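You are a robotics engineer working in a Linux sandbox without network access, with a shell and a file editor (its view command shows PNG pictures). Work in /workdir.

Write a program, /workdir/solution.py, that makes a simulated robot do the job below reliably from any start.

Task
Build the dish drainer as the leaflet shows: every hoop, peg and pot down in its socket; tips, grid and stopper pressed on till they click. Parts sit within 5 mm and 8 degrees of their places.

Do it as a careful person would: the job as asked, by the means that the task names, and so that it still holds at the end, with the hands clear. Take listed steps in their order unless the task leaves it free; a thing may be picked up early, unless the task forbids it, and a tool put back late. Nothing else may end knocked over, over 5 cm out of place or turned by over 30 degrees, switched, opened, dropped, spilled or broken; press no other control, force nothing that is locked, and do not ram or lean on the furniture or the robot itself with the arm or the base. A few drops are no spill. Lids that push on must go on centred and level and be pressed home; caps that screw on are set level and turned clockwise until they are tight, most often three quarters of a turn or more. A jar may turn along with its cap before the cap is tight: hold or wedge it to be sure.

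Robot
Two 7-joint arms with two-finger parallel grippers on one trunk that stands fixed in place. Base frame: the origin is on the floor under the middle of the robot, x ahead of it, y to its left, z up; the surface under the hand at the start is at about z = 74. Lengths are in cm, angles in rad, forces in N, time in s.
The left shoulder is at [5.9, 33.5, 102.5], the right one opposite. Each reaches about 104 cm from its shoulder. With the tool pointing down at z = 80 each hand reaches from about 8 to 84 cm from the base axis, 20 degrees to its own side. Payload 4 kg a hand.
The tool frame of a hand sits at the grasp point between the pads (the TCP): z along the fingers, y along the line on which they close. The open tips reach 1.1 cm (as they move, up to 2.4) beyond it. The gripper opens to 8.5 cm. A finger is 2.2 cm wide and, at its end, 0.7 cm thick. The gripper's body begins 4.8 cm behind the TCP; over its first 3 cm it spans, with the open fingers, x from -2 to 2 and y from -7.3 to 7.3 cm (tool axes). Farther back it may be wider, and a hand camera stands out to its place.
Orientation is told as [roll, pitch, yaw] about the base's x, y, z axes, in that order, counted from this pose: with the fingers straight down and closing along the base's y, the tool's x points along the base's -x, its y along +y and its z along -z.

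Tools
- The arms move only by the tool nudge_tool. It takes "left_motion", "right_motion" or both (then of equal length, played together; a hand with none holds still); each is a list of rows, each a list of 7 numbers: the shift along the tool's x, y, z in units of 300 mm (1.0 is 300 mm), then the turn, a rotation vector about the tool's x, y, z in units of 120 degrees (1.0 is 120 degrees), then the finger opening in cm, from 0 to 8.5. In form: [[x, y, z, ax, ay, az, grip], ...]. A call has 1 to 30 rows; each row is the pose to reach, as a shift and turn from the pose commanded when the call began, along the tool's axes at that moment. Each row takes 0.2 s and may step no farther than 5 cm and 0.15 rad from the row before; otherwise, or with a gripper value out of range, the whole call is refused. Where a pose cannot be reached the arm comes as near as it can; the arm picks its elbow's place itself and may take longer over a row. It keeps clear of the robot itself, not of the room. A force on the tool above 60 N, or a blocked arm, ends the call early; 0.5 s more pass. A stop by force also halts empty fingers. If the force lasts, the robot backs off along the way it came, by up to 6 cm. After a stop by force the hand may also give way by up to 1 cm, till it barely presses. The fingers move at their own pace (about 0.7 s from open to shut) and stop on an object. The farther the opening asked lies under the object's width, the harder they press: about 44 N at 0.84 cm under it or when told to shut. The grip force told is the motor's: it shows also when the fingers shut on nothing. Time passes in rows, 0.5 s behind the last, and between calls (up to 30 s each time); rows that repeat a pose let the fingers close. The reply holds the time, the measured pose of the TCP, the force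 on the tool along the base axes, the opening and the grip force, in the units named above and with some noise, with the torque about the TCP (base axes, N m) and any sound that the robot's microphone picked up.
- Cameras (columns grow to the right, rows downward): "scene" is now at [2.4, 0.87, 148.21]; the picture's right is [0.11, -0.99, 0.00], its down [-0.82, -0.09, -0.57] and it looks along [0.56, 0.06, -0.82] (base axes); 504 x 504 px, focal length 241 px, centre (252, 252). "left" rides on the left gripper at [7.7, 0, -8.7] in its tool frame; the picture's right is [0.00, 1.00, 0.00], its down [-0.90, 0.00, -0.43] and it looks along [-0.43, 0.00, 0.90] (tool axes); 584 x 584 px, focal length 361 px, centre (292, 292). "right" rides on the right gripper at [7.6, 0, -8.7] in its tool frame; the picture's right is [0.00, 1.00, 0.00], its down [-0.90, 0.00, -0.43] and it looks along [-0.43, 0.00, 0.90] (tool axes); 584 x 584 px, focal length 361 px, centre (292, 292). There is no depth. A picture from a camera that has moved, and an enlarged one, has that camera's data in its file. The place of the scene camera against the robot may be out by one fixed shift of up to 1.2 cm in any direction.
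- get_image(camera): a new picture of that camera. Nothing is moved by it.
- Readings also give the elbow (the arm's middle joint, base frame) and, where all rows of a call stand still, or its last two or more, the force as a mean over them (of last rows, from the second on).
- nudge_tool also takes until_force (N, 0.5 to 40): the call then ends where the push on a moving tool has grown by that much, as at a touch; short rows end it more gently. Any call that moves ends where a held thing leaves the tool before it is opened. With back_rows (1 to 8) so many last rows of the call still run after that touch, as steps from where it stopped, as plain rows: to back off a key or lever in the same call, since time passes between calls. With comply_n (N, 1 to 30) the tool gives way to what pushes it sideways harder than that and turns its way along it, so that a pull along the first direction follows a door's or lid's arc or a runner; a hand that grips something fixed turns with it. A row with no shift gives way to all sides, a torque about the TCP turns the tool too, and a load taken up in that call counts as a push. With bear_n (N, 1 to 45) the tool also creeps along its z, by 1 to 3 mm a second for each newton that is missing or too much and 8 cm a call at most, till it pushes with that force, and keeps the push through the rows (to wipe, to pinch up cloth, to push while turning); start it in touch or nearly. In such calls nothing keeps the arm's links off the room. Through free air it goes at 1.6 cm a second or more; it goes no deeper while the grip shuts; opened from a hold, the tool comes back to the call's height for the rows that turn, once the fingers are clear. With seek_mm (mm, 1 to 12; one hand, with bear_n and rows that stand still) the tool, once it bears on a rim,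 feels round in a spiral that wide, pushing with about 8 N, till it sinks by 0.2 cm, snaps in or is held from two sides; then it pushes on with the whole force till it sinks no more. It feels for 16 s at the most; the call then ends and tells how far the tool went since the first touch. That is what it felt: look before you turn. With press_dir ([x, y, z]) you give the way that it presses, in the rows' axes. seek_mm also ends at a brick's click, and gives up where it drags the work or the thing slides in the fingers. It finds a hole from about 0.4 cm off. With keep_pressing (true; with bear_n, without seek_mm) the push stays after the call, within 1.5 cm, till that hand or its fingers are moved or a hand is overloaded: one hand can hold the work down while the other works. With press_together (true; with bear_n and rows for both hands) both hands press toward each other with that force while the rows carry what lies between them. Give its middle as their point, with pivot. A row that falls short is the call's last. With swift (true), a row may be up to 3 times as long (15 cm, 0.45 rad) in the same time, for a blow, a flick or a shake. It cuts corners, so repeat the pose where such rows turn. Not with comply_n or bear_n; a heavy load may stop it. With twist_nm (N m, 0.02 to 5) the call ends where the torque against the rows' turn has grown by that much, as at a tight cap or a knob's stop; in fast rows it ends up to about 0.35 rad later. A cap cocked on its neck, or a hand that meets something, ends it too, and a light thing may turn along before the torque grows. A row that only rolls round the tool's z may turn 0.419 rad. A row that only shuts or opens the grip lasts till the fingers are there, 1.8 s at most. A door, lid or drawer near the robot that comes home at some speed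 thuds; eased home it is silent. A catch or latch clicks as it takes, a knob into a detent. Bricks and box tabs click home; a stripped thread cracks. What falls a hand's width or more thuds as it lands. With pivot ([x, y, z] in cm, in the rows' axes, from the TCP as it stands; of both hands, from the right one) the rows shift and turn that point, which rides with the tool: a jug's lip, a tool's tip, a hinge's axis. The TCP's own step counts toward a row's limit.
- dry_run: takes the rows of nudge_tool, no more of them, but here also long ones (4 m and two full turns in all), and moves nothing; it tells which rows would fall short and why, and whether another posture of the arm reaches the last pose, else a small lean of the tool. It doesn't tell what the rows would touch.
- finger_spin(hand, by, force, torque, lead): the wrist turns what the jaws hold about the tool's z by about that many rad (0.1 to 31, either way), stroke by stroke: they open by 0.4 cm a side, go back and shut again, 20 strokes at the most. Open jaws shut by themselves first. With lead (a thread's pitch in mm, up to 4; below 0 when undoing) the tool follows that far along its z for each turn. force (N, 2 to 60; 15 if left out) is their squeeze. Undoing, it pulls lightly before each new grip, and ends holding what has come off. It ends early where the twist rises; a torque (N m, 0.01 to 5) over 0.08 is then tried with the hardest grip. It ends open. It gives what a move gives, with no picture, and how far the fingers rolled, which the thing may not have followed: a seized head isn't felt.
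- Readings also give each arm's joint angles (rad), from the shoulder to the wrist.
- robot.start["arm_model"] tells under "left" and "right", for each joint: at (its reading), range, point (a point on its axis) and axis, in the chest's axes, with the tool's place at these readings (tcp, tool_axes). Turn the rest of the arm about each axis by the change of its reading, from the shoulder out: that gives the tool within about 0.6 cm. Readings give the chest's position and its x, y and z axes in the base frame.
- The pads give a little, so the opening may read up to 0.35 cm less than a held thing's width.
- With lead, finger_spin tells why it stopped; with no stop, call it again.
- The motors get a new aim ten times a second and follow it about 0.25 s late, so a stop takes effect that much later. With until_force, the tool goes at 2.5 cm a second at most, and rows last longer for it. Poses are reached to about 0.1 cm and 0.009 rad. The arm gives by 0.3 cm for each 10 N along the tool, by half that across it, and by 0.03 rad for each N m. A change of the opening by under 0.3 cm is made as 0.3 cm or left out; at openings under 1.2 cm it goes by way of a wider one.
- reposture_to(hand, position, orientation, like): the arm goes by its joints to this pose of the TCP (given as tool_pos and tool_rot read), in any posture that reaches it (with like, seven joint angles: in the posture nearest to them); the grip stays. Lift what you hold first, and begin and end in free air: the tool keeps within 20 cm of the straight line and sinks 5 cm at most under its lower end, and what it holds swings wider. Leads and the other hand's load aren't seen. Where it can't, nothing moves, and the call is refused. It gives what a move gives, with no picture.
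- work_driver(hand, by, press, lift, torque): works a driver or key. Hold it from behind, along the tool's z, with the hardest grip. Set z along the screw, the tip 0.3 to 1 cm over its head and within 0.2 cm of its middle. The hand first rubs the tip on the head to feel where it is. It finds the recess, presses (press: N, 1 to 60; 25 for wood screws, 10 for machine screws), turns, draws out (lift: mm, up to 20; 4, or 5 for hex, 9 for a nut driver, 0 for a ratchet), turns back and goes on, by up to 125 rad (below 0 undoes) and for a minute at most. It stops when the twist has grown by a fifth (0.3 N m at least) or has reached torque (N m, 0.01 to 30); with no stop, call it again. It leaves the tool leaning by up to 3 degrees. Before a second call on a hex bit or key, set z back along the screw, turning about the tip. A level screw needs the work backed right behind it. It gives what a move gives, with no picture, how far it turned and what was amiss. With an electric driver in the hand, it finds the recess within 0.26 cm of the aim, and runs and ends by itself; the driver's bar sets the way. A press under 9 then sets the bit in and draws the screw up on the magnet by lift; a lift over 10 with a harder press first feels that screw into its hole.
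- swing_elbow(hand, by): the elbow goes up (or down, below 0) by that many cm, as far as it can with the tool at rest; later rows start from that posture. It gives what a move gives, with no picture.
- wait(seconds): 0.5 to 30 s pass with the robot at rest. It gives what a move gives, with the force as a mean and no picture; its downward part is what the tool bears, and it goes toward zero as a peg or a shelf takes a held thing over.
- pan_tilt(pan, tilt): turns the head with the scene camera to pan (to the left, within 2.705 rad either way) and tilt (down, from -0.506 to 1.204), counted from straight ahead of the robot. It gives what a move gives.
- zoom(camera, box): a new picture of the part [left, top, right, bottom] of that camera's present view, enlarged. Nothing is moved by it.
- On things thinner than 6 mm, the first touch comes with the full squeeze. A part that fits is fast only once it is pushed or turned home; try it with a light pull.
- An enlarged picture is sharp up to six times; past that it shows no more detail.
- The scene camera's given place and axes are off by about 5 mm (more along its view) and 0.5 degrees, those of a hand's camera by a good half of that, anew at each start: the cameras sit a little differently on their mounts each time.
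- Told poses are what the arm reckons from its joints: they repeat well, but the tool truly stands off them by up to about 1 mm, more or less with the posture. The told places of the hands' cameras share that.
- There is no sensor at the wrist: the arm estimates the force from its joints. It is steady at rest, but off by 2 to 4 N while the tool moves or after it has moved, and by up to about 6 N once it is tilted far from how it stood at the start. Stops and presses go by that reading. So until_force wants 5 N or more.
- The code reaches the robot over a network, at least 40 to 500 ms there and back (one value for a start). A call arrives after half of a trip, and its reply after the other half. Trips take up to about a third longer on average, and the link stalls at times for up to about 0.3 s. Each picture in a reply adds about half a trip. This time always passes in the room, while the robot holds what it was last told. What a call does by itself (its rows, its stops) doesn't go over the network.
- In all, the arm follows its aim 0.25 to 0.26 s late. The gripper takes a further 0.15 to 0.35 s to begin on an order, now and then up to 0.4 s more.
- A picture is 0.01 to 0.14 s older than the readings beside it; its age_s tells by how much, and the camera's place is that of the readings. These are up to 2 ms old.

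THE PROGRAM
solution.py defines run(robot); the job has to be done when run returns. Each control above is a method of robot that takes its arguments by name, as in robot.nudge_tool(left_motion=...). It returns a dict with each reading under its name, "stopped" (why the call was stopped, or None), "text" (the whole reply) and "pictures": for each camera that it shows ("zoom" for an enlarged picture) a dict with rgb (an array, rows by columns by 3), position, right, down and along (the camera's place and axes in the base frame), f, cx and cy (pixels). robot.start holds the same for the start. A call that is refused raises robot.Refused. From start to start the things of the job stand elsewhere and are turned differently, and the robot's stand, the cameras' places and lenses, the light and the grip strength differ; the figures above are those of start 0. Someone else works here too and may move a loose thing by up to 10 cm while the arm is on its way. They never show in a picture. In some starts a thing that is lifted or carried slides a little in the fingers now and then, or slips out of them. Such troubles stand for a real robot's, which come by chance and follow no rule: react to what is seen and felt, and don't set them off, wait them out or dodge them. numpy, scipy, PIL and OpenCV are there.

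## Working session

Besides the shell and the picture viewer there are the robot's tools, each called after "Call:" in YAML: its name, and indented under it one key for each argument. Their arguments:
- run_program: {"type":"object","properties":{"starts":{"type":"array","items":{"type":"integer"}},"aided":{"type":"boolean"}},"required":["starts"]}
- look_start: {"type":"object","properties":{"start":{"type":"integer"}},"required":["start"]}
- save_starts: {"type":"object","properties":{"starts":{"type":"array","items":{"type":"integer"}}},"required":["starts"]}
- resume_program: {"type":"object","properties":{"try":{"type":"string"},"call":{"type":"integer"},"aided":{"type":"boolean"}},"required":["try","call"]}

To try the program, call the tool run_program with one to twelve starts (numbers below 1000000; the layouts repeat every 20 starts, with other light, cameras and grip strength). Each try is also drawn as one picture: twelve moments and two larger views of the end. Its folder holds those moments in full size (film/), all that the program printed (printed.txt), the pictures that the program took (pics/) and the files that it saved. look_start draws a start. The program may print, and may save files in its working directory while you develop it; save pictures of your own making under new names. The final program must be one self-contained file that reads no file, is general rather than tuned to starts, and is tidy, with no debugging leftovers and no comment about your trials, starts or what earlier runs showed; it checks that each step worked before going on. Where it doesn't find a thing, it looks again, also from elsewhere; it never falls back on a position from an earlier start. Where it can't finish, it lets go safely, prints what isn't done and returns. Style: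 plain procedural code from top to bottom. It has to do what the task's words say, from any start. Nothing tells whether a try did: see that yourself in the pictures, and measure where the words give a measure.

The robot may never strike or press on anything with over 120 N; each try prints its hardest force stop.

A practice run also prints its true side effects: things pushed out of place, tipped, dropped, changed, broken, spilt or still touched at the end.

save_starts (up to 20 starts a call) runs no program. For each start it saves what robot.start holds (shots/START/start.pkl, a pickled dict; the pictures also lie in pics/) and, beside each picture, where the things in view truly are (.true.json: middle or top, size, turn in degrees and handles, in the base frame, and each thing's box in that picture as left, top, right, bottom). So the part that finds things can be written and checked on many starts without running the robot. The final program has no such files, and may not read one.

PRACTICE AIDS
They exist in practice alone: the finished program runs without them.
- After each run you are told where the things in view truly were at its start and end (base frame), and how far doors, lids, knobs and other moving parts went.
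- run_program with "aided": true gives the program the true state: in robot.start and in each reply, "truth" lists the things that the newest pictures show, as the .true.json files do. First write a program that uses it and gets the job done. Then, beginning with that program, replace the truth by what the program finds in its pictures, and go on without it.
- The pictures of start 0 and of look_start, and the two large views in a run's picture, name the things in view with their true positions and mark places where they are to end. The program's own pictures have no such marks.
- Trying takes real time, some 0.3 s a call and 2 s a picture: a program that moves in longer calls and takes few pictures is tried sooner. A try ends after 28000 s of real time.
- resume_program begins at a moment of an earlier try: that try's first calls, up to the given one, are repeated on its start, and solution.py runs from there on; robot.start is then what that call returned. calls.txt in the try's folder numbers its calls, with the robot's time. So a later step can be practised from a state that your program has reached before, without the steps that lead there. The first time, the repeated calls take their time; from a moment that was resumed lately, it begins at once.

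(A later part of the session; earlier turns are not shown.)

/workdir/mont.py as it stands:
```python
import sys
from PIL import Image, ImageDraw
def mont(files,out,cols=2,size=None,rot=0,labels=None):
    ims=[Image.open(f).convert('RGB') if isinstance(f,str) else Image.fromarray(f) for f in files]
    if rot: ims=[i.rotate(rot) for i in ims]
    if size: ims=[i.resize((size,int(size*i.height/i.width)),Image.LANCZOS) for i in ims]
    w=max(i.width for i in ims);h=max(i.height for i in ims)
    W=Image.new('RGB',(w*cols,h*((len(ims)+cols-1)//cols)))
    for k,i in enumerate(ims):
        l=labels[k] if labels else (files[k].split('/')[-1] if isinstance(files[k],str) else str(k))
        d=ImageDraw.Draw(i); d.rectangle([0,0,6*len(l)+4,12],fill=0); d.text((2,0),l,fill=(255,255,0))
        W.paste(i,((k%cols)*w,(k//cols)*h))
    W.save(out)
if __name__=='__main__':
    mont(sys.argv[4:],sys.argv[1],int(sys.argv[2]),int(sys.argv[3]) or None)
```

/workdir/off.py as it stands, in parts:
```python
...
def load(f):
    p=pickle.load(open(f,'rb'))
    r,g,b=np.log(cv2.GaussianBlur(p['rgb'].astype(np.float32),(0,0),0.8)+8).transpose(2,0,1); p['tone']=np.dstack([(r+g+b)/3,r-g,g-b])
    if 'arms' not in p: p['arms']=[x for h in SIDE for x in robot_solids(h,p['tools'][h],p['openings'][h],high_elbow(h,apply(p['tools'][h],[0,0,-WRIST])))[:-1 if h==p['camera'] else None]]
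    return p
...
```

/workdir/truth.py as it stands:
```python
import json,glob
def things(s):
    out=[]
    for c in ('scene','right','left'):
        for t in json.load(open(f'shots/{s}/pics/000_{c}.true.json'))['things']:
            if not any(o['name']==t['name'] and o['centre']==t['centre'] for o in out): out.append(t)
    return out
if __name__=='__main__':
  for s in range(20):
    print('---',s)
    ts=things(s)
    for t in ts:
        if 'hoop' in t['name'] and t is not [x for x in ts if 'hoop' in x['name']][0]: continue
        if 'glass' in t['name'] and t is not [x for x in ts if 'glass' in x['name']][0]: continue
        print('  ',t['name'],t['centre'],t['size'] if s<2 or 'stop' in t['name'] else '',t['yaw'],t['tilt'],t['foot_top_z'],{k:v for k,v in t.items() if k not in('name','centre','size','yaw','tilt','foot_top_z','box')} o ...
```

```bash
cd /workdir && cat src/job.py
```

```text
# ---------------------------------------------------------------- getting to know the table

def set_base(base):
    """Takes a new pose of the base, with all that is already built on it."""
    for part in WORLD["parts"]:
        if part["place"] is not None:
            part["pose"] = base @ inverse(WORLD["base"]) @ part["pose"]
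    WORLD["base"] = base


def find_base():
    """Finds the base with the head camera, turning the head if need be. Returns the sighting, or None."""
    for hand in SIDE:
        park(hand)
    for pan in (None, 0.0, 0.45, -0.45):
        if pan is not None:
            order("pan_tilt", pan=pan, tilt=0.9)
        picture = snapshot("scene")
        WORLD["scene_pose"] = picture["told"]
        base = find_base_roughly(picture)
        if base is None:
            continue
        picture = snapshot("scene", apply(base, box_round([0, 0, 1], [19, 14, 1])))
        tries = []
        for guess in (base, base @ pose(rotation=yawed(np.pi))):
            set_base(guess)
            tries.append((*socket_marks(picture, guess, 1.5, 0.06), guess))
        score, marks, base = max(tries, key=lambda attempt: attempt[0])
        note("base", [round(float(t[0]), 2) for t in tries], len(marks))
        if len(marks) >= 6:
            set_base(fit_base(picture, marks, base))
            note_grey(picture)
            return picture, marks
    return None


def explore():
    """Calibrates the cameras on the base and finds the leaflet, the boards and the parts. Returns whether it could."""
    sighting = find_base()
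    if sighting is None:
        return False
    WORLD["posture"] = {hand: reading(hand, "joint angles").tolist() for hand in SIDE}
    middle = WORLD["base"][:3, 3]
    scene = snapshot("scene")
    find_table([scene])
    WORLD["leaflet"] = find_leaflet(scene)
    sides = {hand: middle + [0, 33 * side, 2] for hand, side in SIDE.items()}
    pictures = {hand: [snapshot("scene", box_round(sides[hand] + [x, 0, 0], [17, 22, 3])) for x in (-12, 14)]
                for hand in SIDE}
    sightings = [sighting]
    for hand in SIDE:
        views = []
        for distance in (40, 34, 40):
            views.append(look_at(middle + 2 * UP, 30, distance, views, [hand], 0.4))
            marks = socket_marks(views[-1], WORLD["base"], 3, 0.04)[1]
            sightings += [(views[-1], marks)] * (len(marks) >= 6)
        note_grey(views[0])
        views = []
        for _ in range(3):
            views.append(look_at(sides[hand], 40, 46, views, [hand], 0.35))
        pictures[hand] += views
    set_base(calibrate(sightings, WORLD["base"]))
    for kind in ("low hoop", "tall hoop", "peg", "brush pot", "cutlery pot", "grid", "tip", "stopper"):
        hand = "left" if "hoop" in kind else "right"
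        search(kind, pictures[hand], sides[hand] - [29, 23, 0], sides[hand] + [31, 23, 0], COUNTS[kind])
        if "hoop" in kind or kind == "peg":
            while sum(part["kind"] == kind for part in WORLD["parts"]) < COUNTS[kind] and hunt(kind, sides[hand]):
                pass
            find_boards()
    WORLD["unexplored"] = False
    return True


def forget(part):
    WORLD["parts"] = [other for other in WORLD["parts"] if other is not part]


def surroundings(kind, frame, margin):
    """The middle of the part at this pose, and the half sizes of a box round it."""
    points = apply(frame, SURFACE[kind])
    return (points.min(0) + points.max(0)) / 2, np.ptp(points, axis=0) / 2 + [margin, margin, 0]


def examine(part):
    """Looks at a loose part closely from two sides. Returns it as it lies now, or None if it is not there."""
    kind = part["kind"]
    for _ in range(3):
        middle, half = surroundings(kind, part["pose"], 3)
        pictures = []
        for _ in range(2):
            pictures.append(look_at(middle, half, 22 + 1.3 * half.max(), pictures))
        forget(part)
        found = search(kind, pictures, middle - 3.5, middle + 3.5, 1)
        if not found:
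            return None
        part = found[0]
        note("examined", kind, middle_of(kind, part["pose"]), round(np.degrees(tilt_of(part["pose"]))), round(part["score"], 2), truth_gap(kind, part["pose"]))
        if np.linalg.norm(surroundings(kind, part["pose"], 0)[0] - middle) < 2:
            break
    if part["score"] < 0.45:
        return forget(part)
    part["pictures"] = pictures
    return part


def hunt(kind, near):
    """Looks for a missing part, first round where it was last and then all over the table. Returns it, or None."""
    places = level_grid(np.arange(10.0, 80, 22) + WORLD["base"][0, 3] % 22, np.arange(-66.0, 70, 22), TABLE + 2)
    places = sorted((place for place in places.reshape(-1, 3) if table_margin(place) > 0 and place[0] < 85),
                    key=lambda place: np.linalg.norm(place - near))
    unexplored, WORLD["unexplored"] = WORLD["unexplored"], True
    part = None
    for place in [np.array([near[0], near[1], TABLE + 2])] + places:
        note("hunt", kind, place)
        pictures = []
        for _ in range(2):
            pictures.append(look_at(place, [17, 17, 2], 42, pictures, slant=0.4))
        pictures.append(snapshot("scene", box_round(place, [16, 16, 3])))
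        found = search(kind, pictures, place - 16, place + 16, 1)
        part = examine(found[0]) if found else None
        if part is not None:
            break
    WORLD["unexplored"] = unexplored
    return part


# ---------------------------------------------------------------- taking and letting go

def holding():
    """Whether the part is still between the fingers."""
    hand, part, in_hand = (WORLD["held"][key] for key in ("hand", "part", "in_hand"))
    part["pose"] = tool_pose(hand) @ in_hand
    return abs(reading(hand, "opening") - GRIPS[part["kind"]][0] + 0.1) < 0.45


def let_go(opening):
    """Opens the fingers and rises straight up, clear of the part."""
    hand = WORLD["held"]["hand"]
    WORLD["held"] = None
    set_fingers(hand, opening)
    move(hand, [shifted(WORLD["aim"][hand], 1.0 * UP), within_reach(hand, shifted(WORLD["aim"][hand], 5 * UP))], step=1.5)


def pick(part, way):
    """Checks once more where the part is, takes it and lifts it. Returns whether it is in the hand."""
    kind, hand = part["kind"], way["hand"]
    part["pose"] = way["grasp"] @ inverse(way["hold"])
    if not travel(hand, lookout(way["grasp"]), open_for(kind)):
        WORLD["shunned"].append((hand, way["grasp"]))
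        return False
    views = blockers([snapshot(hand, box_round(*surroundings(kind, part["pose"], 2)))], part)
    prior = belief(part["pose"], [0.5, 0.5, 0.02], [0.01, 0.01, 0.04], pivot=middle_of(kind, part["pose"]))
    frame = fit_part(kind, views, prior, (0.8, 0.5, 0.3, 0.2))
    score, weight = match(kind, views, frame)
    note("before grasp", kind, (frame - part["pose"])[:3, 3], round(score, 2), round(weight, 2), truth_gap(kind, frame))
    if weight > 0.2 and score < 0.4 or gap_between(frame, part["pose"])[0] > 0.8:
        WORLD["shunned"] += [(hand, way["grasp"])] * ("pictures" in part)
        return False
    grasp = frame @ way["hold"]
    part["pose"] = frame
    top = apply(frame, SURFACE[kind])[:, 2].max()
    tips = apply(grasp, [0, 0, finger_length(GRIPS[kind][0])])[2] - 1.1 * abs(grasp[2, 0])
    travel(hand, shifted(grasp, np.clip(top - tips + 0.8, 1.5, 6) * UP))
    move(hand, [grasp], step=0.5, rest=1, until_force=9)
    short = tool_pose(hand)[2, 3] - grasp[2, 3]
    if short < 0.4:
        WORLD["held"] = dict(hand=hand, part=part, in_hand=inverse(shifted(grasp, short * UP)) @ frame)
        set_fingers(hand, 0)
        if holding():
            move(hand, [shifted(WORLD["aim"][hand], 3 * UP)], step=0.8)
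            return True
        let_go(open_for(kind))
    else:
        move(hand, [shifted(WORLD["aim"][hand], 4 * UP)], step=1.5)
    note("missed", kind, short, reading(hand, "opening"))
    WORLD["shunned"].append((hand, grasp))
    return False


def set_down(goal):
    """Lays the held part on the table at the goal."""
    hand, part, in_hand = (WORLD["held"][key] for key in ("hand", "part", "in_hand"))
    if goal is not None and travel(hand, shifted(goal, 2.5 * UP) @ inverse(in_hand)):
        goal = goal @ inverse(in_hand)
    else:
        goal = shifted(WORLD["aim"][hand], (TABLE - lowest(part["kind"], tool_pose(hand) @ in_hand)) * UP)
    if holding():
        move(hand, [goal], step=0.4, until_force=9)
        holding()
    let_go(open_for(part["kind"]) + 0.6)


# ---------------------------------------------------------------- seating a part

def anchored_views(hand, middle, half):
    """A hand and a head picture of a place on the base, both tied to the sockets that they show.

    Returns them with the hand's true offset from its told place, or None if the base is not where it was."""
    scene = snapshot("scene", box_round(middle, half))
    score, marks = socket_marks(scene, WORLD["base"], 0.8, 0.016)
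    seen = score > 0.2 and len(marks) >= 4
    if seen:
        set_base(fit_base(scene, marks, WORLD["base"]))
    close = snapshot(hand, box_round(middle, half))
    close_score, close_marks = socket_marks(close, WORLD["base"], 0.6)
    offset = np.zeros(3)
    if close_score > 0.2 and close_marks:
        offset[:2] = least_squares(lambda xy: np.r_[xy / 0.2, socket_misses(
            close, close_marks, WORLD["base"], shifted(eye(close), [*xy, 0])) / 0.04], offset[:2], loss="soft_l1").x
        close["told"], close["arms"] = shifted(close["told"], offset), placed(pose(offset), close["arms"])
    note("  anchor", round(float(score), 2), len(marks), round(float(close_score), 2), len(close_marks), offset[:2], WORLD["base"][:2, 3])
    return [close, scene], offset


def refit_seated(part, pictures, rise):
    """Fits a part that should be in its seat, free to lean a little and to rise so far. Returns (score, weight)."""
    kind, seat = part["kind"], seat_pose(part["place"])
    views = blockers(pictures, part)
    prior = belief(seat, [0.04, 0.04, rise], [0.025, 0.025, 0.005])
    fits = [fit_part(kind, views, prior, (0.6, 0.4, 0.25, 0.2), shifted(seat, lift * UP))
            for lift in ([0, 0.7, 1.4] if rise > 0.3 else [0])]
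    part["pose"] = max(fits, key=lambda frame: match(kind, views, frame)[0])
    return match(kind, views, part["pose"])


def sight_held_part(step):
    """Measures the held part against its seat. Returns the tool pose that would seat it, or None."""
    hand, part, in_hand = (WORLD["held"][key] for key in ("hand", "part", "in_hand"))
    kind = part["kind"]
    middle, half = surroundings(kind, part["pose"], 2)
    seen = anchored_views(hand, middle - UP, np.maximum(half + UP, [4, 4, 2]))
    if seen is None:
        return None
    pictures, offset = seen
    tool = shifted(tool_pose(hand), offset)
    expected = part["pose"] = tool @ in_hand
    carrier = part_at((CARRIER.get(kind), step[1]))
    if carrier is not None:
        score = refit_seated(carrier, pictures, 0.03)
        note("  carrier", score, truth_gap(carrier["kind"], carrier["pose"]))
    views = blockers(pictures, part)
    pads = apply(tool, [0, 0, finger_length(GRIPS[kind][0]) - 0.6])
    tight = belief(expected, [0.12, 0.04, 0.08], [0.008, 0.015, 0.008], tool[:3, :3], pads)
    loose = belief(expected, [0.5, 0.04, 0.5], [0.012, 0.15, 0.012], tool[:3, :3], pads)
    fits = [(0.04, fit_part(kind, views, tight, (0.5, 0.3, 0.2, 0.15))),
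            (0.0, fit_part(kind, views, loose, (1.0, 0.7, 0.5, 0.3, 0.2, 0.15)))]
    scores = [match(kind, views, frame)[0] + bonus for bonus, frame in fits]
    part["pose"] = fits[int(np.argmax(scores))][1]
    for (_, frame), score in zip(fits, scores): note("  held", kind, round(score, 2), (inverse(tool) @ frame - in_hand)[:3, 3], turn_vector(tool[:3, :3].T @ frame[:3, :3] @ expected[:3, :3].T @ tool[:3, :3]), truth_gap(kind, frame))
    WORLD["held"]["in_hand"] = inverse(tool) @ part["pose"]
    seat = seat_pose(step)
    if "hoop" in kind:
        seat = min(spins(kind, seat), key=lambda frame: gap_between(frame, part["pose"])[1])
    else:
        seat = pose(seat[:3, 3], turn(np.cross(part["pose"][:3, 2], seat[:3, 2])) @ part["pose"][:3, :3])
    return shifted(seat @ inverse(WORLD["held"]["in_hand"]), -offset)


def press(hand, force, lowest_height):
    """Pushes straight down from a touch, harder step by step, till it clicks. Returns whether it did."""
    start, clicks, push = tool_pose(hand), WORLD["clicks"], np.zeros(3)
    while WORLD["clicks"] == clicks and push[2] < force and tool_pose(hand)[2, 3] > lowest_height:
        drift = (start - tool_pose(hand))[:2, 3] + push[:2] / 80
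        if move(hand, [shifted(WORLD["aim"][hand], [*drift, -0.25])], step=0.13, pressing=True):
            break
        push = reading(hand, "ft_force") - WORLD["calm"]
    move(hand, [pose(tool_pose(hand)[:3, 3], start[:3, :3])], step=0.5, pressing=True)
    return WORLD["clicks"] > clicks


def touch_down(hand, goal):
    """Goes down gently towards the goal till something is felt. Returns how high above the goal that was."""
    WORLD["calm"] = reading(hand, "ft_force")
    move(hand, [goal], step=0.3, until_force=9)
    return tool_pose(hand)[2, 3] - goal[2, 3]


def insert(step, goal):
    """Brings the held part over its seat, lines it up and puts it in. Returns whether it was let go there."""
    hand, part = WORLD["held"]["hand"], WORLD["held"]["part"]
    kind, depth = part["kind"], DEPTH[part["kind"]]
    early = goal[2, 3] - seat_pose(step)[2, 3]
    end = shifted(goal, -early * UP) @ inverse(WORLD["held"]["in_hand"])
    misses = 0
    for _ in range(8):
        hover = shifted(end, (depth + 1.2) * UP)
        if not travel(hand, hover) or not holding():
            return False
        end = sight_held_part(step)
        if end is None:
            return False
        distance, swing = gap_between(shifted(end, (depth + 1.2) * UP), hover)
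        note("  correction", (shifted(end, (depth + 1.2) * UP) - hover)[:3, 3], round(swing, 3))
        if distance > 0.6 or swing > 0.06:
            continue
        nudge = 0.25 * (misses > 1) * np.array([np.cos(2.2 * misses), np.sin(2.2 * misses), 0])
        move(hand, [shifted(end, nudge + (depth + 0.45) * UP)], rest=1)
        clicks = WORLD["clicks"]
        overshoot = 0.4 * (early < 0.1)
        left = touch_down(hand, shifted(end, nudge + (early - overshoot) * UP)) + early - overshoot
        note("  inserted", kind, "left", round(left, 2))
        if not holding():
            return False
        if left < max(0.7 * depth, depth - 0.15 if kind in CLICKS else 0, early + 0.15):
            if kind in CLICKS and WORLD["clicks"] == clicks:
                press(hand, 48, end[2, 3] - (0.8 if kind == "stopper" else 0.35))
            part.update(place=step, clicked=WORLD["clicks"] > clicks)
            note("  clicked", part["clicked"], round(tool_pose(hand)[2, 3] - end[2, 3], 2))
            part["pose"] = seat_pose(step)
            let_go(GRIPS[kind][0] + 0.6)
            return True
        misses += 1
        move(hand, [shifted(WORLD["aim"][hand], 0.8 * UP)], step=0.5)
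    return False


def press_home(part, force):
    """Presses a part that sits in its seat with the fingertips."""
    kind = part["kind"]
    opening = 4.3 if GRIPS[kind][0] > 5 else 0.0
    top = apply(part["pose"], [0, 0, HEIGHT[kind]])
    leans = [np.zeros(3)] + [yawed(k * np.pi / 4) @ [lean, 0, 0] for k in range(8) for lean in (0.2, 0.4, 0.6)]
    rotations = [turn(lean) @ pointing_down(k * np.pi / 12) for lean in leans for k in range(24)]
    tools = np.array([pose(top - rotation @ [0, 0, finger_length(opening)], rotation) for rotation in rotations])
    choices = []
    for hand in SIDE:
        WORLD["patience"] = 2000
        costs = strain(hand, tools, 4) + effort(hand, tools) + 8 * (1 + tools[:, 2, 2]) + 20 * tools[:, 2, 1] ** 2
        choices.append((*roomiest(obstacles(hand, part), tools, costs + shunned(hand, tools), opening, 20), hand))
    _, n, hand = min(choices, key=lambda choice: choice[0])
    if n is None:
        return
    if not travel(hand, shifted(tools[n], 1.6 * UP), opening):
        WORLD["shunned"].append((hand, tools[n]))
        return
    clicks = WORLD["clicks"]
    deepest = tools[n][2, 3] + seat_pose(part["place"])[2, 3] - part["pose"][2, 3] - 0.6
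    touch_down(hand, shifted(tools[n], (deepest - tools[n][2, 3]) * UP))
    if WORLD["clicks"] == clicks:
        press(hand, force, deepest)
    part["clicked"] |= WORLD["clicks"] > clicks
    part["pressed"] = True
    note("  pressed", kind, part["clicked"], round(tool_pose(hand)[2, 3] - deepest - 0.6, 2))
    move(hand, [shifted(WORLD["aim"][hand], 2 * UP)], step=1.0)


def check_seated(part):
    """Looks at a part in its seat. Returns how high it stands above that, or None if it is not there."""
    kind, step = part["kind"], part["place"]
    middle, half = surroundings(kind, seat_pose(step), 2.5)
    half = np.maximum(half + UP, [5, 5, 2])
    for attempt in range(3):
        hand = WORLD["busy"]
        if attempt or hand is None:
            hand = look_at(middle, half, 28)["camera"]
        seen = anchored_views(hand, middle, half)
        if seen is None:
            find_base()
            continue
        score, weight = refit_seated(part, seen[0], 0.5)
        rise = part["pose"][2, 3] - seat_pose(step)[2, 3]
        note("checked", step, round(score, 2), round(weight, 2), "rise", round(rise, 2), truth_gap(kind, part["pose"]))
        if score > 0.45 and weight > 0.3:
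            return rise
    return None


def install(step):
    """Does one step of the leaflet. Returns whether its part is seen and felt to be home."""
    kind = step[0]
    if kind in CARRIER and part_at((CARRIER[kind], step[1])) is None:
        return False
    WORLD["shunned"] = []
    last_seen, detours, presses = WORLD["base"][:3, 3] + [0, 33 if "hoop" in kind else -33, 0], 0, 0
    for attempt in range(12):
        note("==", step, attempt, WORLD["reading"]["time_s"])
        part = part_at(step)
        if part is not None:
            rise = check_seated(part)
            if rise is None:
                last_seen = part["pose"][:3, 3]
                forget(part)
            elif rise < 0.3 and (kind not in CLICKS or part["clicked"] or presses > 1):
                return True
            elif presses > 2:
                return False
            else:
                presses += 1
                press_home(part, 50 if kind in CLICKS else 12 * presses)
            continue
        loose = [part for part in WORLD["parts"] if part["kind"] == kind and part["place"] is None]
        part = min(loose, key=lambda part: np.linalg.norm(middle_of(kind, part["pose"]) - last_seen), default=None)
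        if sum(other["kind"] == kind for other in WORLD["parts"]) < COUNTS[kind]:
            part = hunt(kind, last_seen) or part
        elif attempt or not stands_in_holder(kind, part["pose"]):
            last_seen = middle_of(kind, part["pose"])
            part = examine(part) or hunt(kind, last_seen)
        if part is None:
            return False
        way = choose_way(part, step, detours)
        note("way", way and (way["hand"], way["detour"], round(float(way["cost"]), 1), "lean", np.degrees(np.arccos([-way["grasp"][2, 2], -way["end"][2, 2]])).round(), "to", round(np.degrees(tilt_of(way["goal"])))))
        if way is None:
            for hand in SIDE:
                park(hand)
            WORLD["shunned"] = []
        elif pick(part, way):
            if way["detour"]:
                set_down(way["goal"])
                detours += 1
            elif not insert(step, way["goal"]):
                set_down(plan_release(*table_goals(part)) if holding() else None)
        last_seen = middle_of(kind, part["pose"])
    return False


def run(robot):
    take_over(robot)
    set_up_cameras()
    undone = list(SEATS)
    if explore():
        undone = [step for step in SEATS if not install(step)]
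    for hand in SIDE:
        park(hand)
    for kind, k in undone:
        print("Not done:", kind, k + 1)
    summary()
```

```bash
cd /workdir && ls runs/ | tail -5 && ls runs/013_start8 | grep -v '^p[0-9]*.pkl' && cat runs/013_start8/printed.txt | head && tail -5 runs/013_start8/calls.txt && cat mock.py | head -80 && cat ov.py
```

```text
012_start0
012_start1
012_start2
012_start8
013_start8
calls.txt
film
film.png
log.txt
pics
printed.txt
solution.py
440 594.3 s nudge_tool
441 595.7 s nudge_tool
442 595.9 s zoom
443 596.1 s zoom
444 601.2 s nudge_tool
"""Crude kinematic stand-in for the robot, to catch programming errors: python3 mock.py LAYOUT [drop_at_pick_n ...]"""
exec(open('off.py').read())
import copy, io
s=int(sys.argv[1]); DROPS=[int(a) for a in sys.argv[2:]]
P,T=survey_run(s); W=pickle.load(open(f'v/world{s}.pkl','rb')); BASE=WORLD['base']; START=pickle.load(open(f'shots/{s}/start.pkl','rb'))
PLACE=dict(WORLD['camera_place']); SCENE=WORLD['scene_pose']; WORLD.update(W); FIX=fixture_solids()
RGB={'white':(235,232,225),'teal':(20,130,120),'orange':(240,110,20),'black':(25,25,25)}
rng=np.random.default_rng(s)
class Refused(Exception): pass
class Mock:
    Refused=Refused
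    def __init__(m):
        m.start=START; m.t=0; m.tool={h:pose(START[h+'_tool_pos'],pointing_down(*START[h+'_tool_rot'][::-1])) for h in SIDE}; m.op={h:8.5 for h in SIDE}
        m.parts=copy.deepcopy(W['parts']); m.held=None; m.picks=0; m.heard=''; m.carried=0
    def reply(m,stopped=None,**k):
        r=dict(stopped=stopped,text=m.heard,time_s=round(m.t,1),**k); m.heard=''
        for h in SIDE:
            t=m.tool[h]; r.update({h+'_tool_pos':t[:3,3].tolist(),h+'_tool_rot':Rotation.from_matrix(t[:3,:3]@FINGERS_DOWN).as_euler('xyz').tolist(),h+'_ft_force':[0,0,0],h+'_opening':m.op[h],h+'_joint angles':[0,0,0,1,0,1,0],h+'_elbow':high_elbow(h,apply(t,[0,0,-WRIST])).tolist()})
        r['truth']=[dict(name=p['kind'],centre=middle_of(p['kind'],p['pose']),tilt=round(np.degrees(tilt_of(p['pose'])))) for p in m.parts]
        return r
    def settle(m,p,drop=False):
        k=p['kind']; F=p['pose']
        for step,xyz in SEATS.items():
            S=BASE@pose(xyz)
            if step[0]==k and not drop and np.linalg.norm((S-F)[:2,3])<.5 and abs(S[2,3]-F[2,3])<1.5: p['pose']=S; return
        tl=np.degrees(tilt_of(F)); rest=0 if tl<=RIGHTS_ITSELF.get(k,0)+5 else min(RESTS[k],key=lambda r:abs(r-tl)); R=frame_along([0,0,0],F[:3,2])[:3,:3]@turn([0,np.radians(rest-tl),0]); c=middle_of(k,F)
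        if drop:
            for _ in range(99):
                R=yawed(rng.uniform(0,7))@turn([0,np.radians(rng.choice(RESTS[k][1:] or [0])),0]); c2=c+[*rng.normal(0,6,2),0]; G=resting(k,R,c2,floor_height(c2[None])[0])
                if c2[0]>BASE[0,3]-15 and distances(packed(FIX+[x for q in m.parts if q is not p for x in part_solids(q['kind'],q['pose'])]),apply(G,SURFACE[k])).min()>-.1: break
            c=c2; print('DROPPED',k,c)
        p['pose']=resting(k,R,c,floor_height(c[None])[0])
    def dry_run(m,**k): return dict(text='every row is in reach',stopped=None)
    def pan_tilt(m,**k): return m.reply()
    def reposture_to(m,hand,position,orientation,like): m.tool[hand]=pose(position,pointing_down(*orientation[::-1])); return m.reply()
    def nudge_tool(m,left_motion=None,right_motion=None,until_force=None,**k):
        h='left' if left_motion else 'right'; rows=left_motion or right_motion; o=m.tool[h]; assert 1<=len(rows)<=30; m.t+=.7
        for r in rows:
            g=o@pose(np.array(r[:3])*30,turn(np.array(r[3:6])*np.radians(120))); d,a=gap_between(g,m.tool[h]); assert d<=5 and a<=.15,(d,a); m.tool[h]=g; m.t+=.2
            if m.held and m.held[0]==h:
                p=m.held[1]; p['pose']=g@m.held[2]; m.carried+=d
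                if r[6]>m.op[h]: m.held=None; m.settle(p); m.op[h]=r[6]
                elif m.picks in DROPS and m.carried>12: m.held=None; m.settle(p,True); m.op[h]=0; return m.reply('the held thing left the tool')
                elif p['kind'] in CLICKS and until_force and r is rows[-1]: m.heard='heard: snap'
            else:
                for p in m.parts:
                    w=GRIPS[p['kind']][0]
                    if r[6]<w<m.op[h] and distances(packed(part_solids(p['kind'],p['pose'])),apply(g,[[x,0,finger_length(w)-.1] for x in (-.7,0,.7)])).min()<0: m.held=(h,p,inverse(g)@p['pose']); m.op[h]=w; m.picks+=1; m.carried=0
                if not(m.held and m.held[0]==h): m.op[h]=r[6]
            gap=distances(packed(FIX+[x for p in m.parts if not(m.held and p is m.held[1]) for x in part_solids(p['kind'],p['pose'])]),apply(g,hand_points(round(m.op[h],1))[0])).min()
            if gap<-.3: print('HIT',h,round(float(gap),1),g[:3,3],round(m.t))
        return m.reply()
    def render(m,camera,box=None):
        raw=START['pictures'][camera]; n=len(raw['rgb']); E=SCENE if camera=='scene' else m.tool[camera]@PLACE[camera]; f,c=raw['f'],np.array([raw['cx'],raw['cy']])
        if box: z=584/(box[2]-box[0]); f*=z; c=(c-box[:2])*z; n=584
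        im=np.full((n,n,3),(60,55,55),np.uint8); V=inverse(E); m.t+=.4
        def fill(pts,col):
            L=apply(V,pts); L=L[L[:,2]>1.5]
            if len(L)>2: cv2.fillConvexPoly(im,cv2.convexHull((np.clip(c+f*L[:,:2]/L[:,2:]-.5,-9e3,9e3)*16).astype(np.int32)),tuple(map(int,col)),cv2.LINE_AA,4)
        disc=lambda F,r,z=0:piece_points((F,[(z,r)]))
        fill(level_grid(np.linspace(BASE[0,3]-19,BASE[0,3]+50,15),np.linspace(-90,95,15),74).reshape(-1,3),(175,140,100))
        for F,hs in W['boards'].values(): fill(apply(F,CUBE*[16,12,.4]+[0,0,.4]),(150,125,88))
        fill(apply(W['leaflet']@LEAFLET_LEAN,CUBE*[0,21.1,15]+[0,0,15]),(230,228,225))
        fill(apply(BASE,CUBE*[16.5,12,.6]+[0,0,.6]),(110,108,108))
        for cen,i,o in SOCKETS.values():
            F=BASE@pose(cen); fill(np.r_[disc(F,o),disc(F,o,.7-cen[2])],(80,78,78)); fill(disc(F,o),(135,133,133)); fill(disc(F,i),(60,58,58))
        items=[(apply(p['pose'],cl),np.array(RGB[COLOUR[p['kind']]]),p) for p in m.parts for cl in CLOUDS[p['kind']]]
        for h in SIDE: items+=[(apply(F,surface_points(hf,r,max(r/2,hf.max()))),(30,30,30),None) for F,hf,r in placed(m.tool[h],gripper_solids(m.op[h])[:8 if h==camera else None])]
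        for pts,col,p in sorted(items,key=lambda it:-np.linalg.norm(it[0].mean(0)-E[:3,3])):
            fill(pts,col)
            if p and p['kind'] in MOUTH:
                z,sg,i,o=MOUTH[p['kind']]
                if sg*p['pose'][:3,2]@(E[:3,3]-apply(p['pose'],[0,0,z]))>0: fill(disc(p['pose'],i,z),col*.6)
        return dict(rgb=im,position=E[:3,3],right=E[:3,0],down=E[:3,1],along=E[:3,2],f=f,cx=c[0],cy=c[1])
    def get_image(m,camera): return m.reply(pictures={camera:m.render(camera)})
    def zoom(m,camera,box): return m.reply(pictures={'zoom':m.render(camera,box)})
_keep=lambda p,r:p
LOG=open(f'v/mock{s}.txt','w'); R=Mock(); t0=time.time(); run(R)
print('mock',s,'sim',round(R.t),'cpu',round(time.time()-t0),'picks',R.picks,'seated',sum(any(st[0]==p['kind'] and np.allclose((BASE@pose(x))[:3,3],p['pose'][:3,3]) for p in R.parts) for st,x in SEATS.items()))
"""python3 ov.py RUN n1 n2 ... [-r raw] : pictures with the program's belief (as of the NEXT picture if n is negative) drawn in"""
exec(open('off.py').read())
def restore(run,n):
    p=load(f'{run}/p{n:03d}.pkl'); w=p['world']; WORLD.update({k:w[k] for k in ('base','mount','grey','boards','leaflet','parts')}); return p
if __name__=='__main__':
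    run=glob.glob('runs/'+sys.argv[1])[0]; fake(int(run.split('start')[1])); ims=[]
    for a in sys.argv[2:]:
        if a=='-r': continue
        p=restore(run,int(a)); im=bright(p,.7).copy()
        if '-r' not in sys.argv:
            for q in WORLD['parts']: draw_part(p,q['kind'],q['pose'],im)
        cv2.putText(im,a,(5,25),0,.9,(255,255,0),2); ims.append(cv2.resize(im,(584,584)))
    c=3 if len(ims)>4 else 2 if len(ims)==4 else len(ims); ims+=[ims[0]*0]*(-len(ims)%c)
    big=np.vstack([np.hstack(ims[i:i+c]) for i in range(0,len(ims),c)])
    cv2.imwrite('v/m.png',big[...,::-1])
```

```bash
cd /workdir && cat t10.py && cat off.py | head -60
```

```text
exec(open('off.py').read())
import io
LOG=io.StringIO()
reachable=lambda h,w:True
def world(s):
    P,T=survey_run(s); WORLD.update(pickle.load(open(f'v/world{s}.pkl','rb'))); WORLD['unexplored']=False
    for h in SIDE: WORLD['aim'][h]=parking(h)
    for p in WORLD['parts']:
        tl=np.degrees(tilt_of(p['pose']))
        if ('pot' in p['kind'] or p['kind']=='tip' and s==13) and tl>150: p['pose']=resting(p['kind'],np.eye(3),middle_of(p['kind'],p['pose']),74.8)
def lean(t): return np.degrees(np.arccos(-t[2,2]))
def show(w,p): 
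    return f"{w['hand'][0]} c{w['cost']:.1f} a{np.degrees(np.arccos(-w['hold'][2,2])):.0f} l{lean(w['grasp']):.0f}/{lean(w['end']):.0f}"
if __name__=='__main__':
  for s in eval(sys.argv[1]):
    world(s); out=[]; tm=0
    for step in SEATS:
        kind=step[0]; part=next(p for p in WORLD['parts'] if p['kind']==kind and p['place'] is None)
        o=''
        for k in range(4):
            t0=time.time()
            w=choose_way(part,step,k); tm=max(tm,time.time()-t0)
            if not w: o+=' NONE'; break
            if w['detour']:
                o+=f" [{np.degrees(tilt_of(part['pose'])):.0f}->{np.degrees(tilt_of(w['goal'])):.0f} {show(w,part)} @{w['goal'][0,3]:.0f},{w['goal'][1,3]:.0f}]"
                g=w['goal']; tl=np.degrees(tilt_of(g)); rest=0 if tl<=RIGHTS_ITSELF.get(kind,0)+1 else min(RESTS[kind],key=lambda r:abs(r-tl))
                part['pose']=resting(kind,frame_along([0,0,0],g[:3,2])[:3,:3]@turn([0,np.radians(rest-tl),0]),middle_of(kind,g),74)
                continue
            tm=max(tm,time.time()-t0)
            if w['cost']>1.6 or o or lean(w['end'])>5 or w['hand']!=('left' if 'hoop' in kind else 'right'): o+=' '+show(w,part)+(f" early{w['goal'][2,3]-seat_pose(step)[2,3]:.1f}" if w['goal'][2,3]-seat_pose(step)[2,3]>.1 else '')
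            break
        if o: out.append(f"{kind[:3]}{step[1]}:{o}")
        part['pose']=seat_pose(step); part['place']=step
    print(s,f'{tm:.1f}s',' | '.join(out),flush=True)
import os,pickle,glob,sys,time
os.environ['OFFLINE']='1'
for f in 'head motion shapes sight parts plan job debug'.split():
    if os.path.exists(f'/workdir/src/{f}.py'): exec(compile(open(f'/workdir/src/{f}.py').read(),f'/workdir/src/{f}.py','exec'))
from mont import mont
import truth
def fake(s):
    class R: start=pickle.load(open(f'shots/{s%20}/start.pkl','rb'))
    take_over(R); set_up_cameras(); return R
def load(f):
    p=pickle.load(open(f,'rb'))
    r,g,b=np.log(cv2.GaussianBlur(p['rgb'].astype(np.float32),(0,0),0.8)+8).transpose(2,0,1); p['tone']=np.dstack([(r+g+b)/3,r-g,g-b])
    if 'arms' not in p: p['arms']=[x for h in SIDE for x in robot_solids(h,p['tools'][h],p['openings'][h],high_elbow(h,apply(p['tools'][h],[0,0,-WRIST])))[:-1 if h==p['camera'] else None]]
    return p
def pics(run):
    out={}
    for l in open(f'{run}/log.txt'):
        if l.startswith('PIC'):
            _,n,name=l.split(); out.setdefault(name,[]).append(f'{run}/p{int(n):03d}.pkl')
    return out
def survey_run(s):
    run=glob.glob(f'runs/00[789]_start{20+s}')[0]; fake(s)
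    base,mount=pickle.load(open(run+'/calib.pkl','rb')); WORLD['mount']=mount; WORLD['base']=base
    P=pics(run); T=[]
    for n,fs in P.items():
        for f in fs:
            for t in pickle.load(open(f,'rb'))['truth'] or []:
                if not any(o['name']==t['name'] and np.allclose(o['centre'],t['centre'],atol=0.5) for o in T): T.append(t)
    return P,T
NAMES={'drain stopper':'stopper','glass peg':'peg','peg tip':'tip','cutlery grid':'grid'}
def kind_of(t): return NAMES.get(t['name'],t['name'])
def true_pose(t):
    return pose([*t['centre'][:2],t['centre'][2]-t['size'][2]/2],yawed(np.radians(t['yaw'])))
def draw_solids(p,solids,im):
    for F,h,r in solids:
        a=np.arange(24)*np.pi/12; ring=np.c_[np.sign(np.cos(a+.01))*h[0]+r*np.cos(a),np.sign(np.sin(a+.01))*h[1]+r*np.sin(a)]
        pts=np.r_[np.c_[ring,np.full(24,h[2])],np.c_[ring,np.full(24,-h[2])]]
        u=project(p,apply(F,pts)); cv2.polylines(im,[cv2.convexHull(((u-.5)*16).astype(np.int32))],True,(0,255,0),1,cv2.LINE_AA,4)
def bright(p,g=.6): return np.clip(255*(p['rgb']/255)**g,0,255).astype(np.uint8)

def draw_part(p,kind,F,im,col=(255,0,255)):
    pts,u,n,sh=outline(p,kind,F,packed(p['arms']))
    for x in u: cv2.circle(im,tuple(((x-.5)*16).astype(int).tolist()),12,col,-1,cv2.LINE_AA,4)
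def prepare(s):
    P,T=survey_run(s)
    for n in ('scene_base','cal_left0','cal_right0'): note_grey(load(P[n][0]))
    return P,T
```

View /workdir/runs/013_start8/film.png

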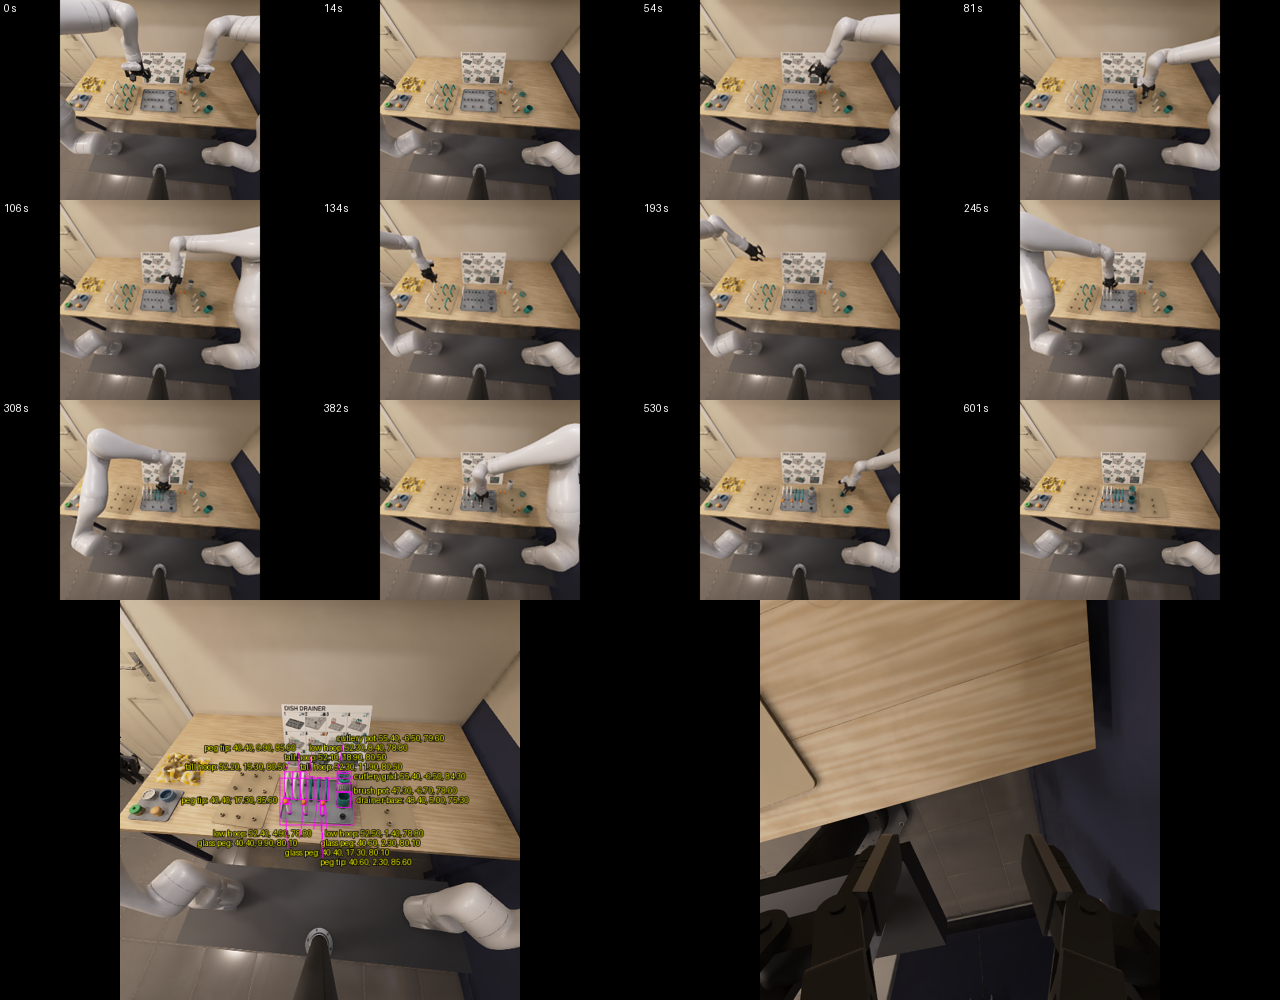

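```bash
cd /workdir && grep anchor runs/013_start8/log.txt | awk '{printf "%s/%s,%s/%s  ", $2,$3,$4,$5} END{print ""}'; grep -E "held|carrier|checked" runs/013_start8/log.txt | awk '{ if ($1=="held") printf "h:%s ", ($3=="hoop"||$3=="pot")?$4:$3; else if ($1=="checked") {print $0}}' | cut -c1-150
```

```text
0.48/6,0.4/1  0.51/5,0.59/1  0.52/9,0.42/1  0.49/12,0.5/7  0.46/10,0.48/9  0.47/13,0.46/8  0.45/11,0.42/8  0.45/11,0.43/7  0.42/9,0.4/8  0.41/11,0.38/5  0.41/9,0.39/5  0.4/8,0.37/5  0.39/7,0.32/3  0.37/5,0.39/3  0.32/4,0.38/3  0.34/2,0.38/2  0.3/1,0.35/3  0.28/2,0.28/1  0.26/1,0.32/2  0.3/3,0.35/2  0.29/2,0.27/1  0.14/0,0.15/0  0.14/0,0.17/1  0.15/0,0.22/1  0.13/0,0.18/0  0.28/2,0.32/1  0.28/2,0.32/1  0.38/2,0.43/2  0.3/1,0.38/1  0.36/1,0.4/1  0.43/1,0.4/1  0.43/1,0.4/2  0.28/1,0.25/1  0.1/0,0.16/0  
h:0.32 h:0.27 checked ('stopper', 0) 0.31 1.77 rise 0.05 
checked ('stopper', 0) 0.64 2.0 rise 0.03 
h:0.89 h:0.87 checked ('tall hoop', 0) 0.9 1.76 rise -0.24 T [-0.06  0.08 -0.24] tilt 0/0
h:0.92 h:0.89 checked ('tall hoop', 1) 0.9 1.75 rise -0.23 T [-0.08  0.08 -0.23] tilt 0/0
h:0.94 h:0.9 checked ('tall hoop', 2) 0.9 1.7 rise -0.26 T [-0.12  0.12 -0.26] tilt 1/0
h:0.93 h:0.88 checked ('low hoop', 0) 0.94 1.7 rise -0.37 T [-0.08 -0.02 -0.32] tilt 0/0
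h:0.91 h:0.89 checked ('low hoop', 1) 0.95 1.69 rise -0.32 T [-0.16 -0.01 -0.27] tilt 0/0
h:0.87 h:0.84 checked ('low hoop', 2) 0.94 1.86 rise -0.32 T [-0.22  0.07 -0.27] tilt 0/0
h:0.8 h:0.77 checked ('peg', 0) 0.93 1.51 rise 0.05 T [-0.05  0.09  0.05] tilt 0/0
h:0.79 h:0.73 checked ('peg', 1) 0.93 1.5 rise 0.05 T [-0.13  0.02  0.05] tilt 0/0
h:0.82 h:0.78 checked ('peg', 2) 0.94 1.47 rise 0.08 T [-0.12  0.02  0.08] tilt 0/0
h:0.81 h:0.77 checked ('tip', 0) 0.95 1.84 rise 0.19 T [-0.27  0.02  0.23] tilt 1/0
h:0.86 h:0.81 checked ('tip', 1) 0.96 1.83 rise 0.16 T [-0.12  0.02  0.2 ] tilt 1/0
h:0.96 h:0.92 checked ('tip', 2) 0.96 1.77 rise 0.14 T [-0.14  0.11  0.18] tilt 0/1
h:0.91 h:0.86 checked ('cutlery pot', 0) 0.93 1.21 rise 0.05 T [-0.1  -0.01  0.05] tilt 1/0
h:0.97 h:0.93 checked ('grid', 0) 0.91 1.71 rise 0.1 T [-0.12 -0.   -0.02] tilt 1/0
checked ('grid', 0) 0.89 1.55 rise 0.0 T [-0.18 -0.   -0.02] tilt 1/0
h:0.94 h:0.89 checked ('brush pot', 0) 0.93 1.17 rise 0.02 T [-0.13 -0.01  0.02] tilt 1/0
```

```bash
cd /workdir && python3 - <<'E'
import pickle
p=pickle.load(open('runs/013_start8/p146.pkl','rb'))
for t in p['truth']: print(t)
E
```

```text
{'name': 'drainer base', 'centre': [48.4, 5.0, 75.3], 'size': [33.0, 24.0, 2.6], 'yaw': -89.0, 'tilt': 0, 'foot_top_z': [74.0, 76.6]}
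{'name': 'tall hoop', 'centre': [52.3, 11.9, 80.5], 'size': [1.2, 10.6, 11.6], 'yaw': -89.0, 'tilt': 0, 'foot_top_z': [74.7, 86.3]}
{'name': 'tall hoop', 'centre': [52.2, 15.3, 80.5], 'size': [1.2, 10.6, 11.6], 'yaw': -89.0, 'tilt': 0, 'foot_top_z': [74.7, 86.3]}
{'name': 'tall hoop', 'centre': [52.1, 18.9, 80.5], 'size': [1.2, 10.6, 11.6], 'yaw': -89.0, 'tilt': 0, 'foot_top_z': [74.7, 86.3]}
{'name': 'low hoop', 'centre': [52.3, 8.4, 78.8], 'size': [1.2, 10.6, 8.3], 'yaw': -89.0, 'tilt': 0, 'foot_top_z': [74.7, 83.0]}
{'name': 'low hoop', 'centre': [52.5, 1.4, 78.8], 'size': [1.2, 10.6, 8.3], 'yaw': -89.0, 'tilt': 0, 'foot_top_z': [74.7, 83.0]}
{'name': 'low hoop', 'centre': [52.4, 4.9, 78.8], 'size': [1.2, 10.6, 8.3], 'yaw': -89.0, 'tilt': 0, 'foot_top_z': [74.7, 83.0]}
{'name': 'glass peg', 'centre': [40.6, 2.3, 80.1], 'size': [1.5, 1.5, 10.8], 'yaw': -50.0, 'tilt': 0, 'foot_top_z': [74.7, 85.5]}
{'name': 'glass peg', 'centre': [40.4, 9.9, 80.1], 'size': [1.5, 1.5, 10.8], 'yaw': -41.0, 'tilt': 0, 'foot_top_z': [74.7, 85.5]}
{'name': 'glass peg', 'centre': [40.4, 17.3, 80.1], 'size': [1.5, 1.5, 10.8], 'yaw': -38.0, 'tilt': 0, 'foot_top_z': [74.7, 85.5]}
{'name': 'cutlery pot', 'centre': [55.4, -6.5, 79.6], 'size': [5.3, 5.3, 9.8], 'yaw': -20.0, 'tilt': 0, 'foot_top_z': [74.7, 84.5]}
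{'name': 'brush pot', 'centre': [47.3, -6.7, 78.0], 'size': [5.3, 5.3, 6.6], 'yaw': 145.0, 'tilt': 0, 'foot_top_z': [74.7, 81.3]}
{'name': 'peg tip', 'centre': [40.4, 9.9, 85.6], 'size': [2.1, 2.1, 1.8], 'yaw': -69.0, 'tilt': 0, 'foot_top_z': [84.7, 86.5]}
{'name': 'peg tip', 'centre': [40.6, 2.3, 85.6], 'size': [2.1, 2.1, 1.8], 'yaw': -36.0, 'tilt': 1, 'foot_top_z': [84.7, 86.5]}
{'name': 'peg tip', 'centre': [40.4, 17.3, 85.6], 'size': [2.1, 2.1, 1.8], 'yaw': -96.0, 'tilt': 0, 'foot_top_z': [84.7, 86.5]}
{'name': 'cutlery grid', 'centre': [55.4, -6.5, 84.3], 'size': [6.0, 6.0, 1.2], 'yaw': -21.0, 'tilt': 0, 'foot_top_z': [83.7, 84.9]}
```

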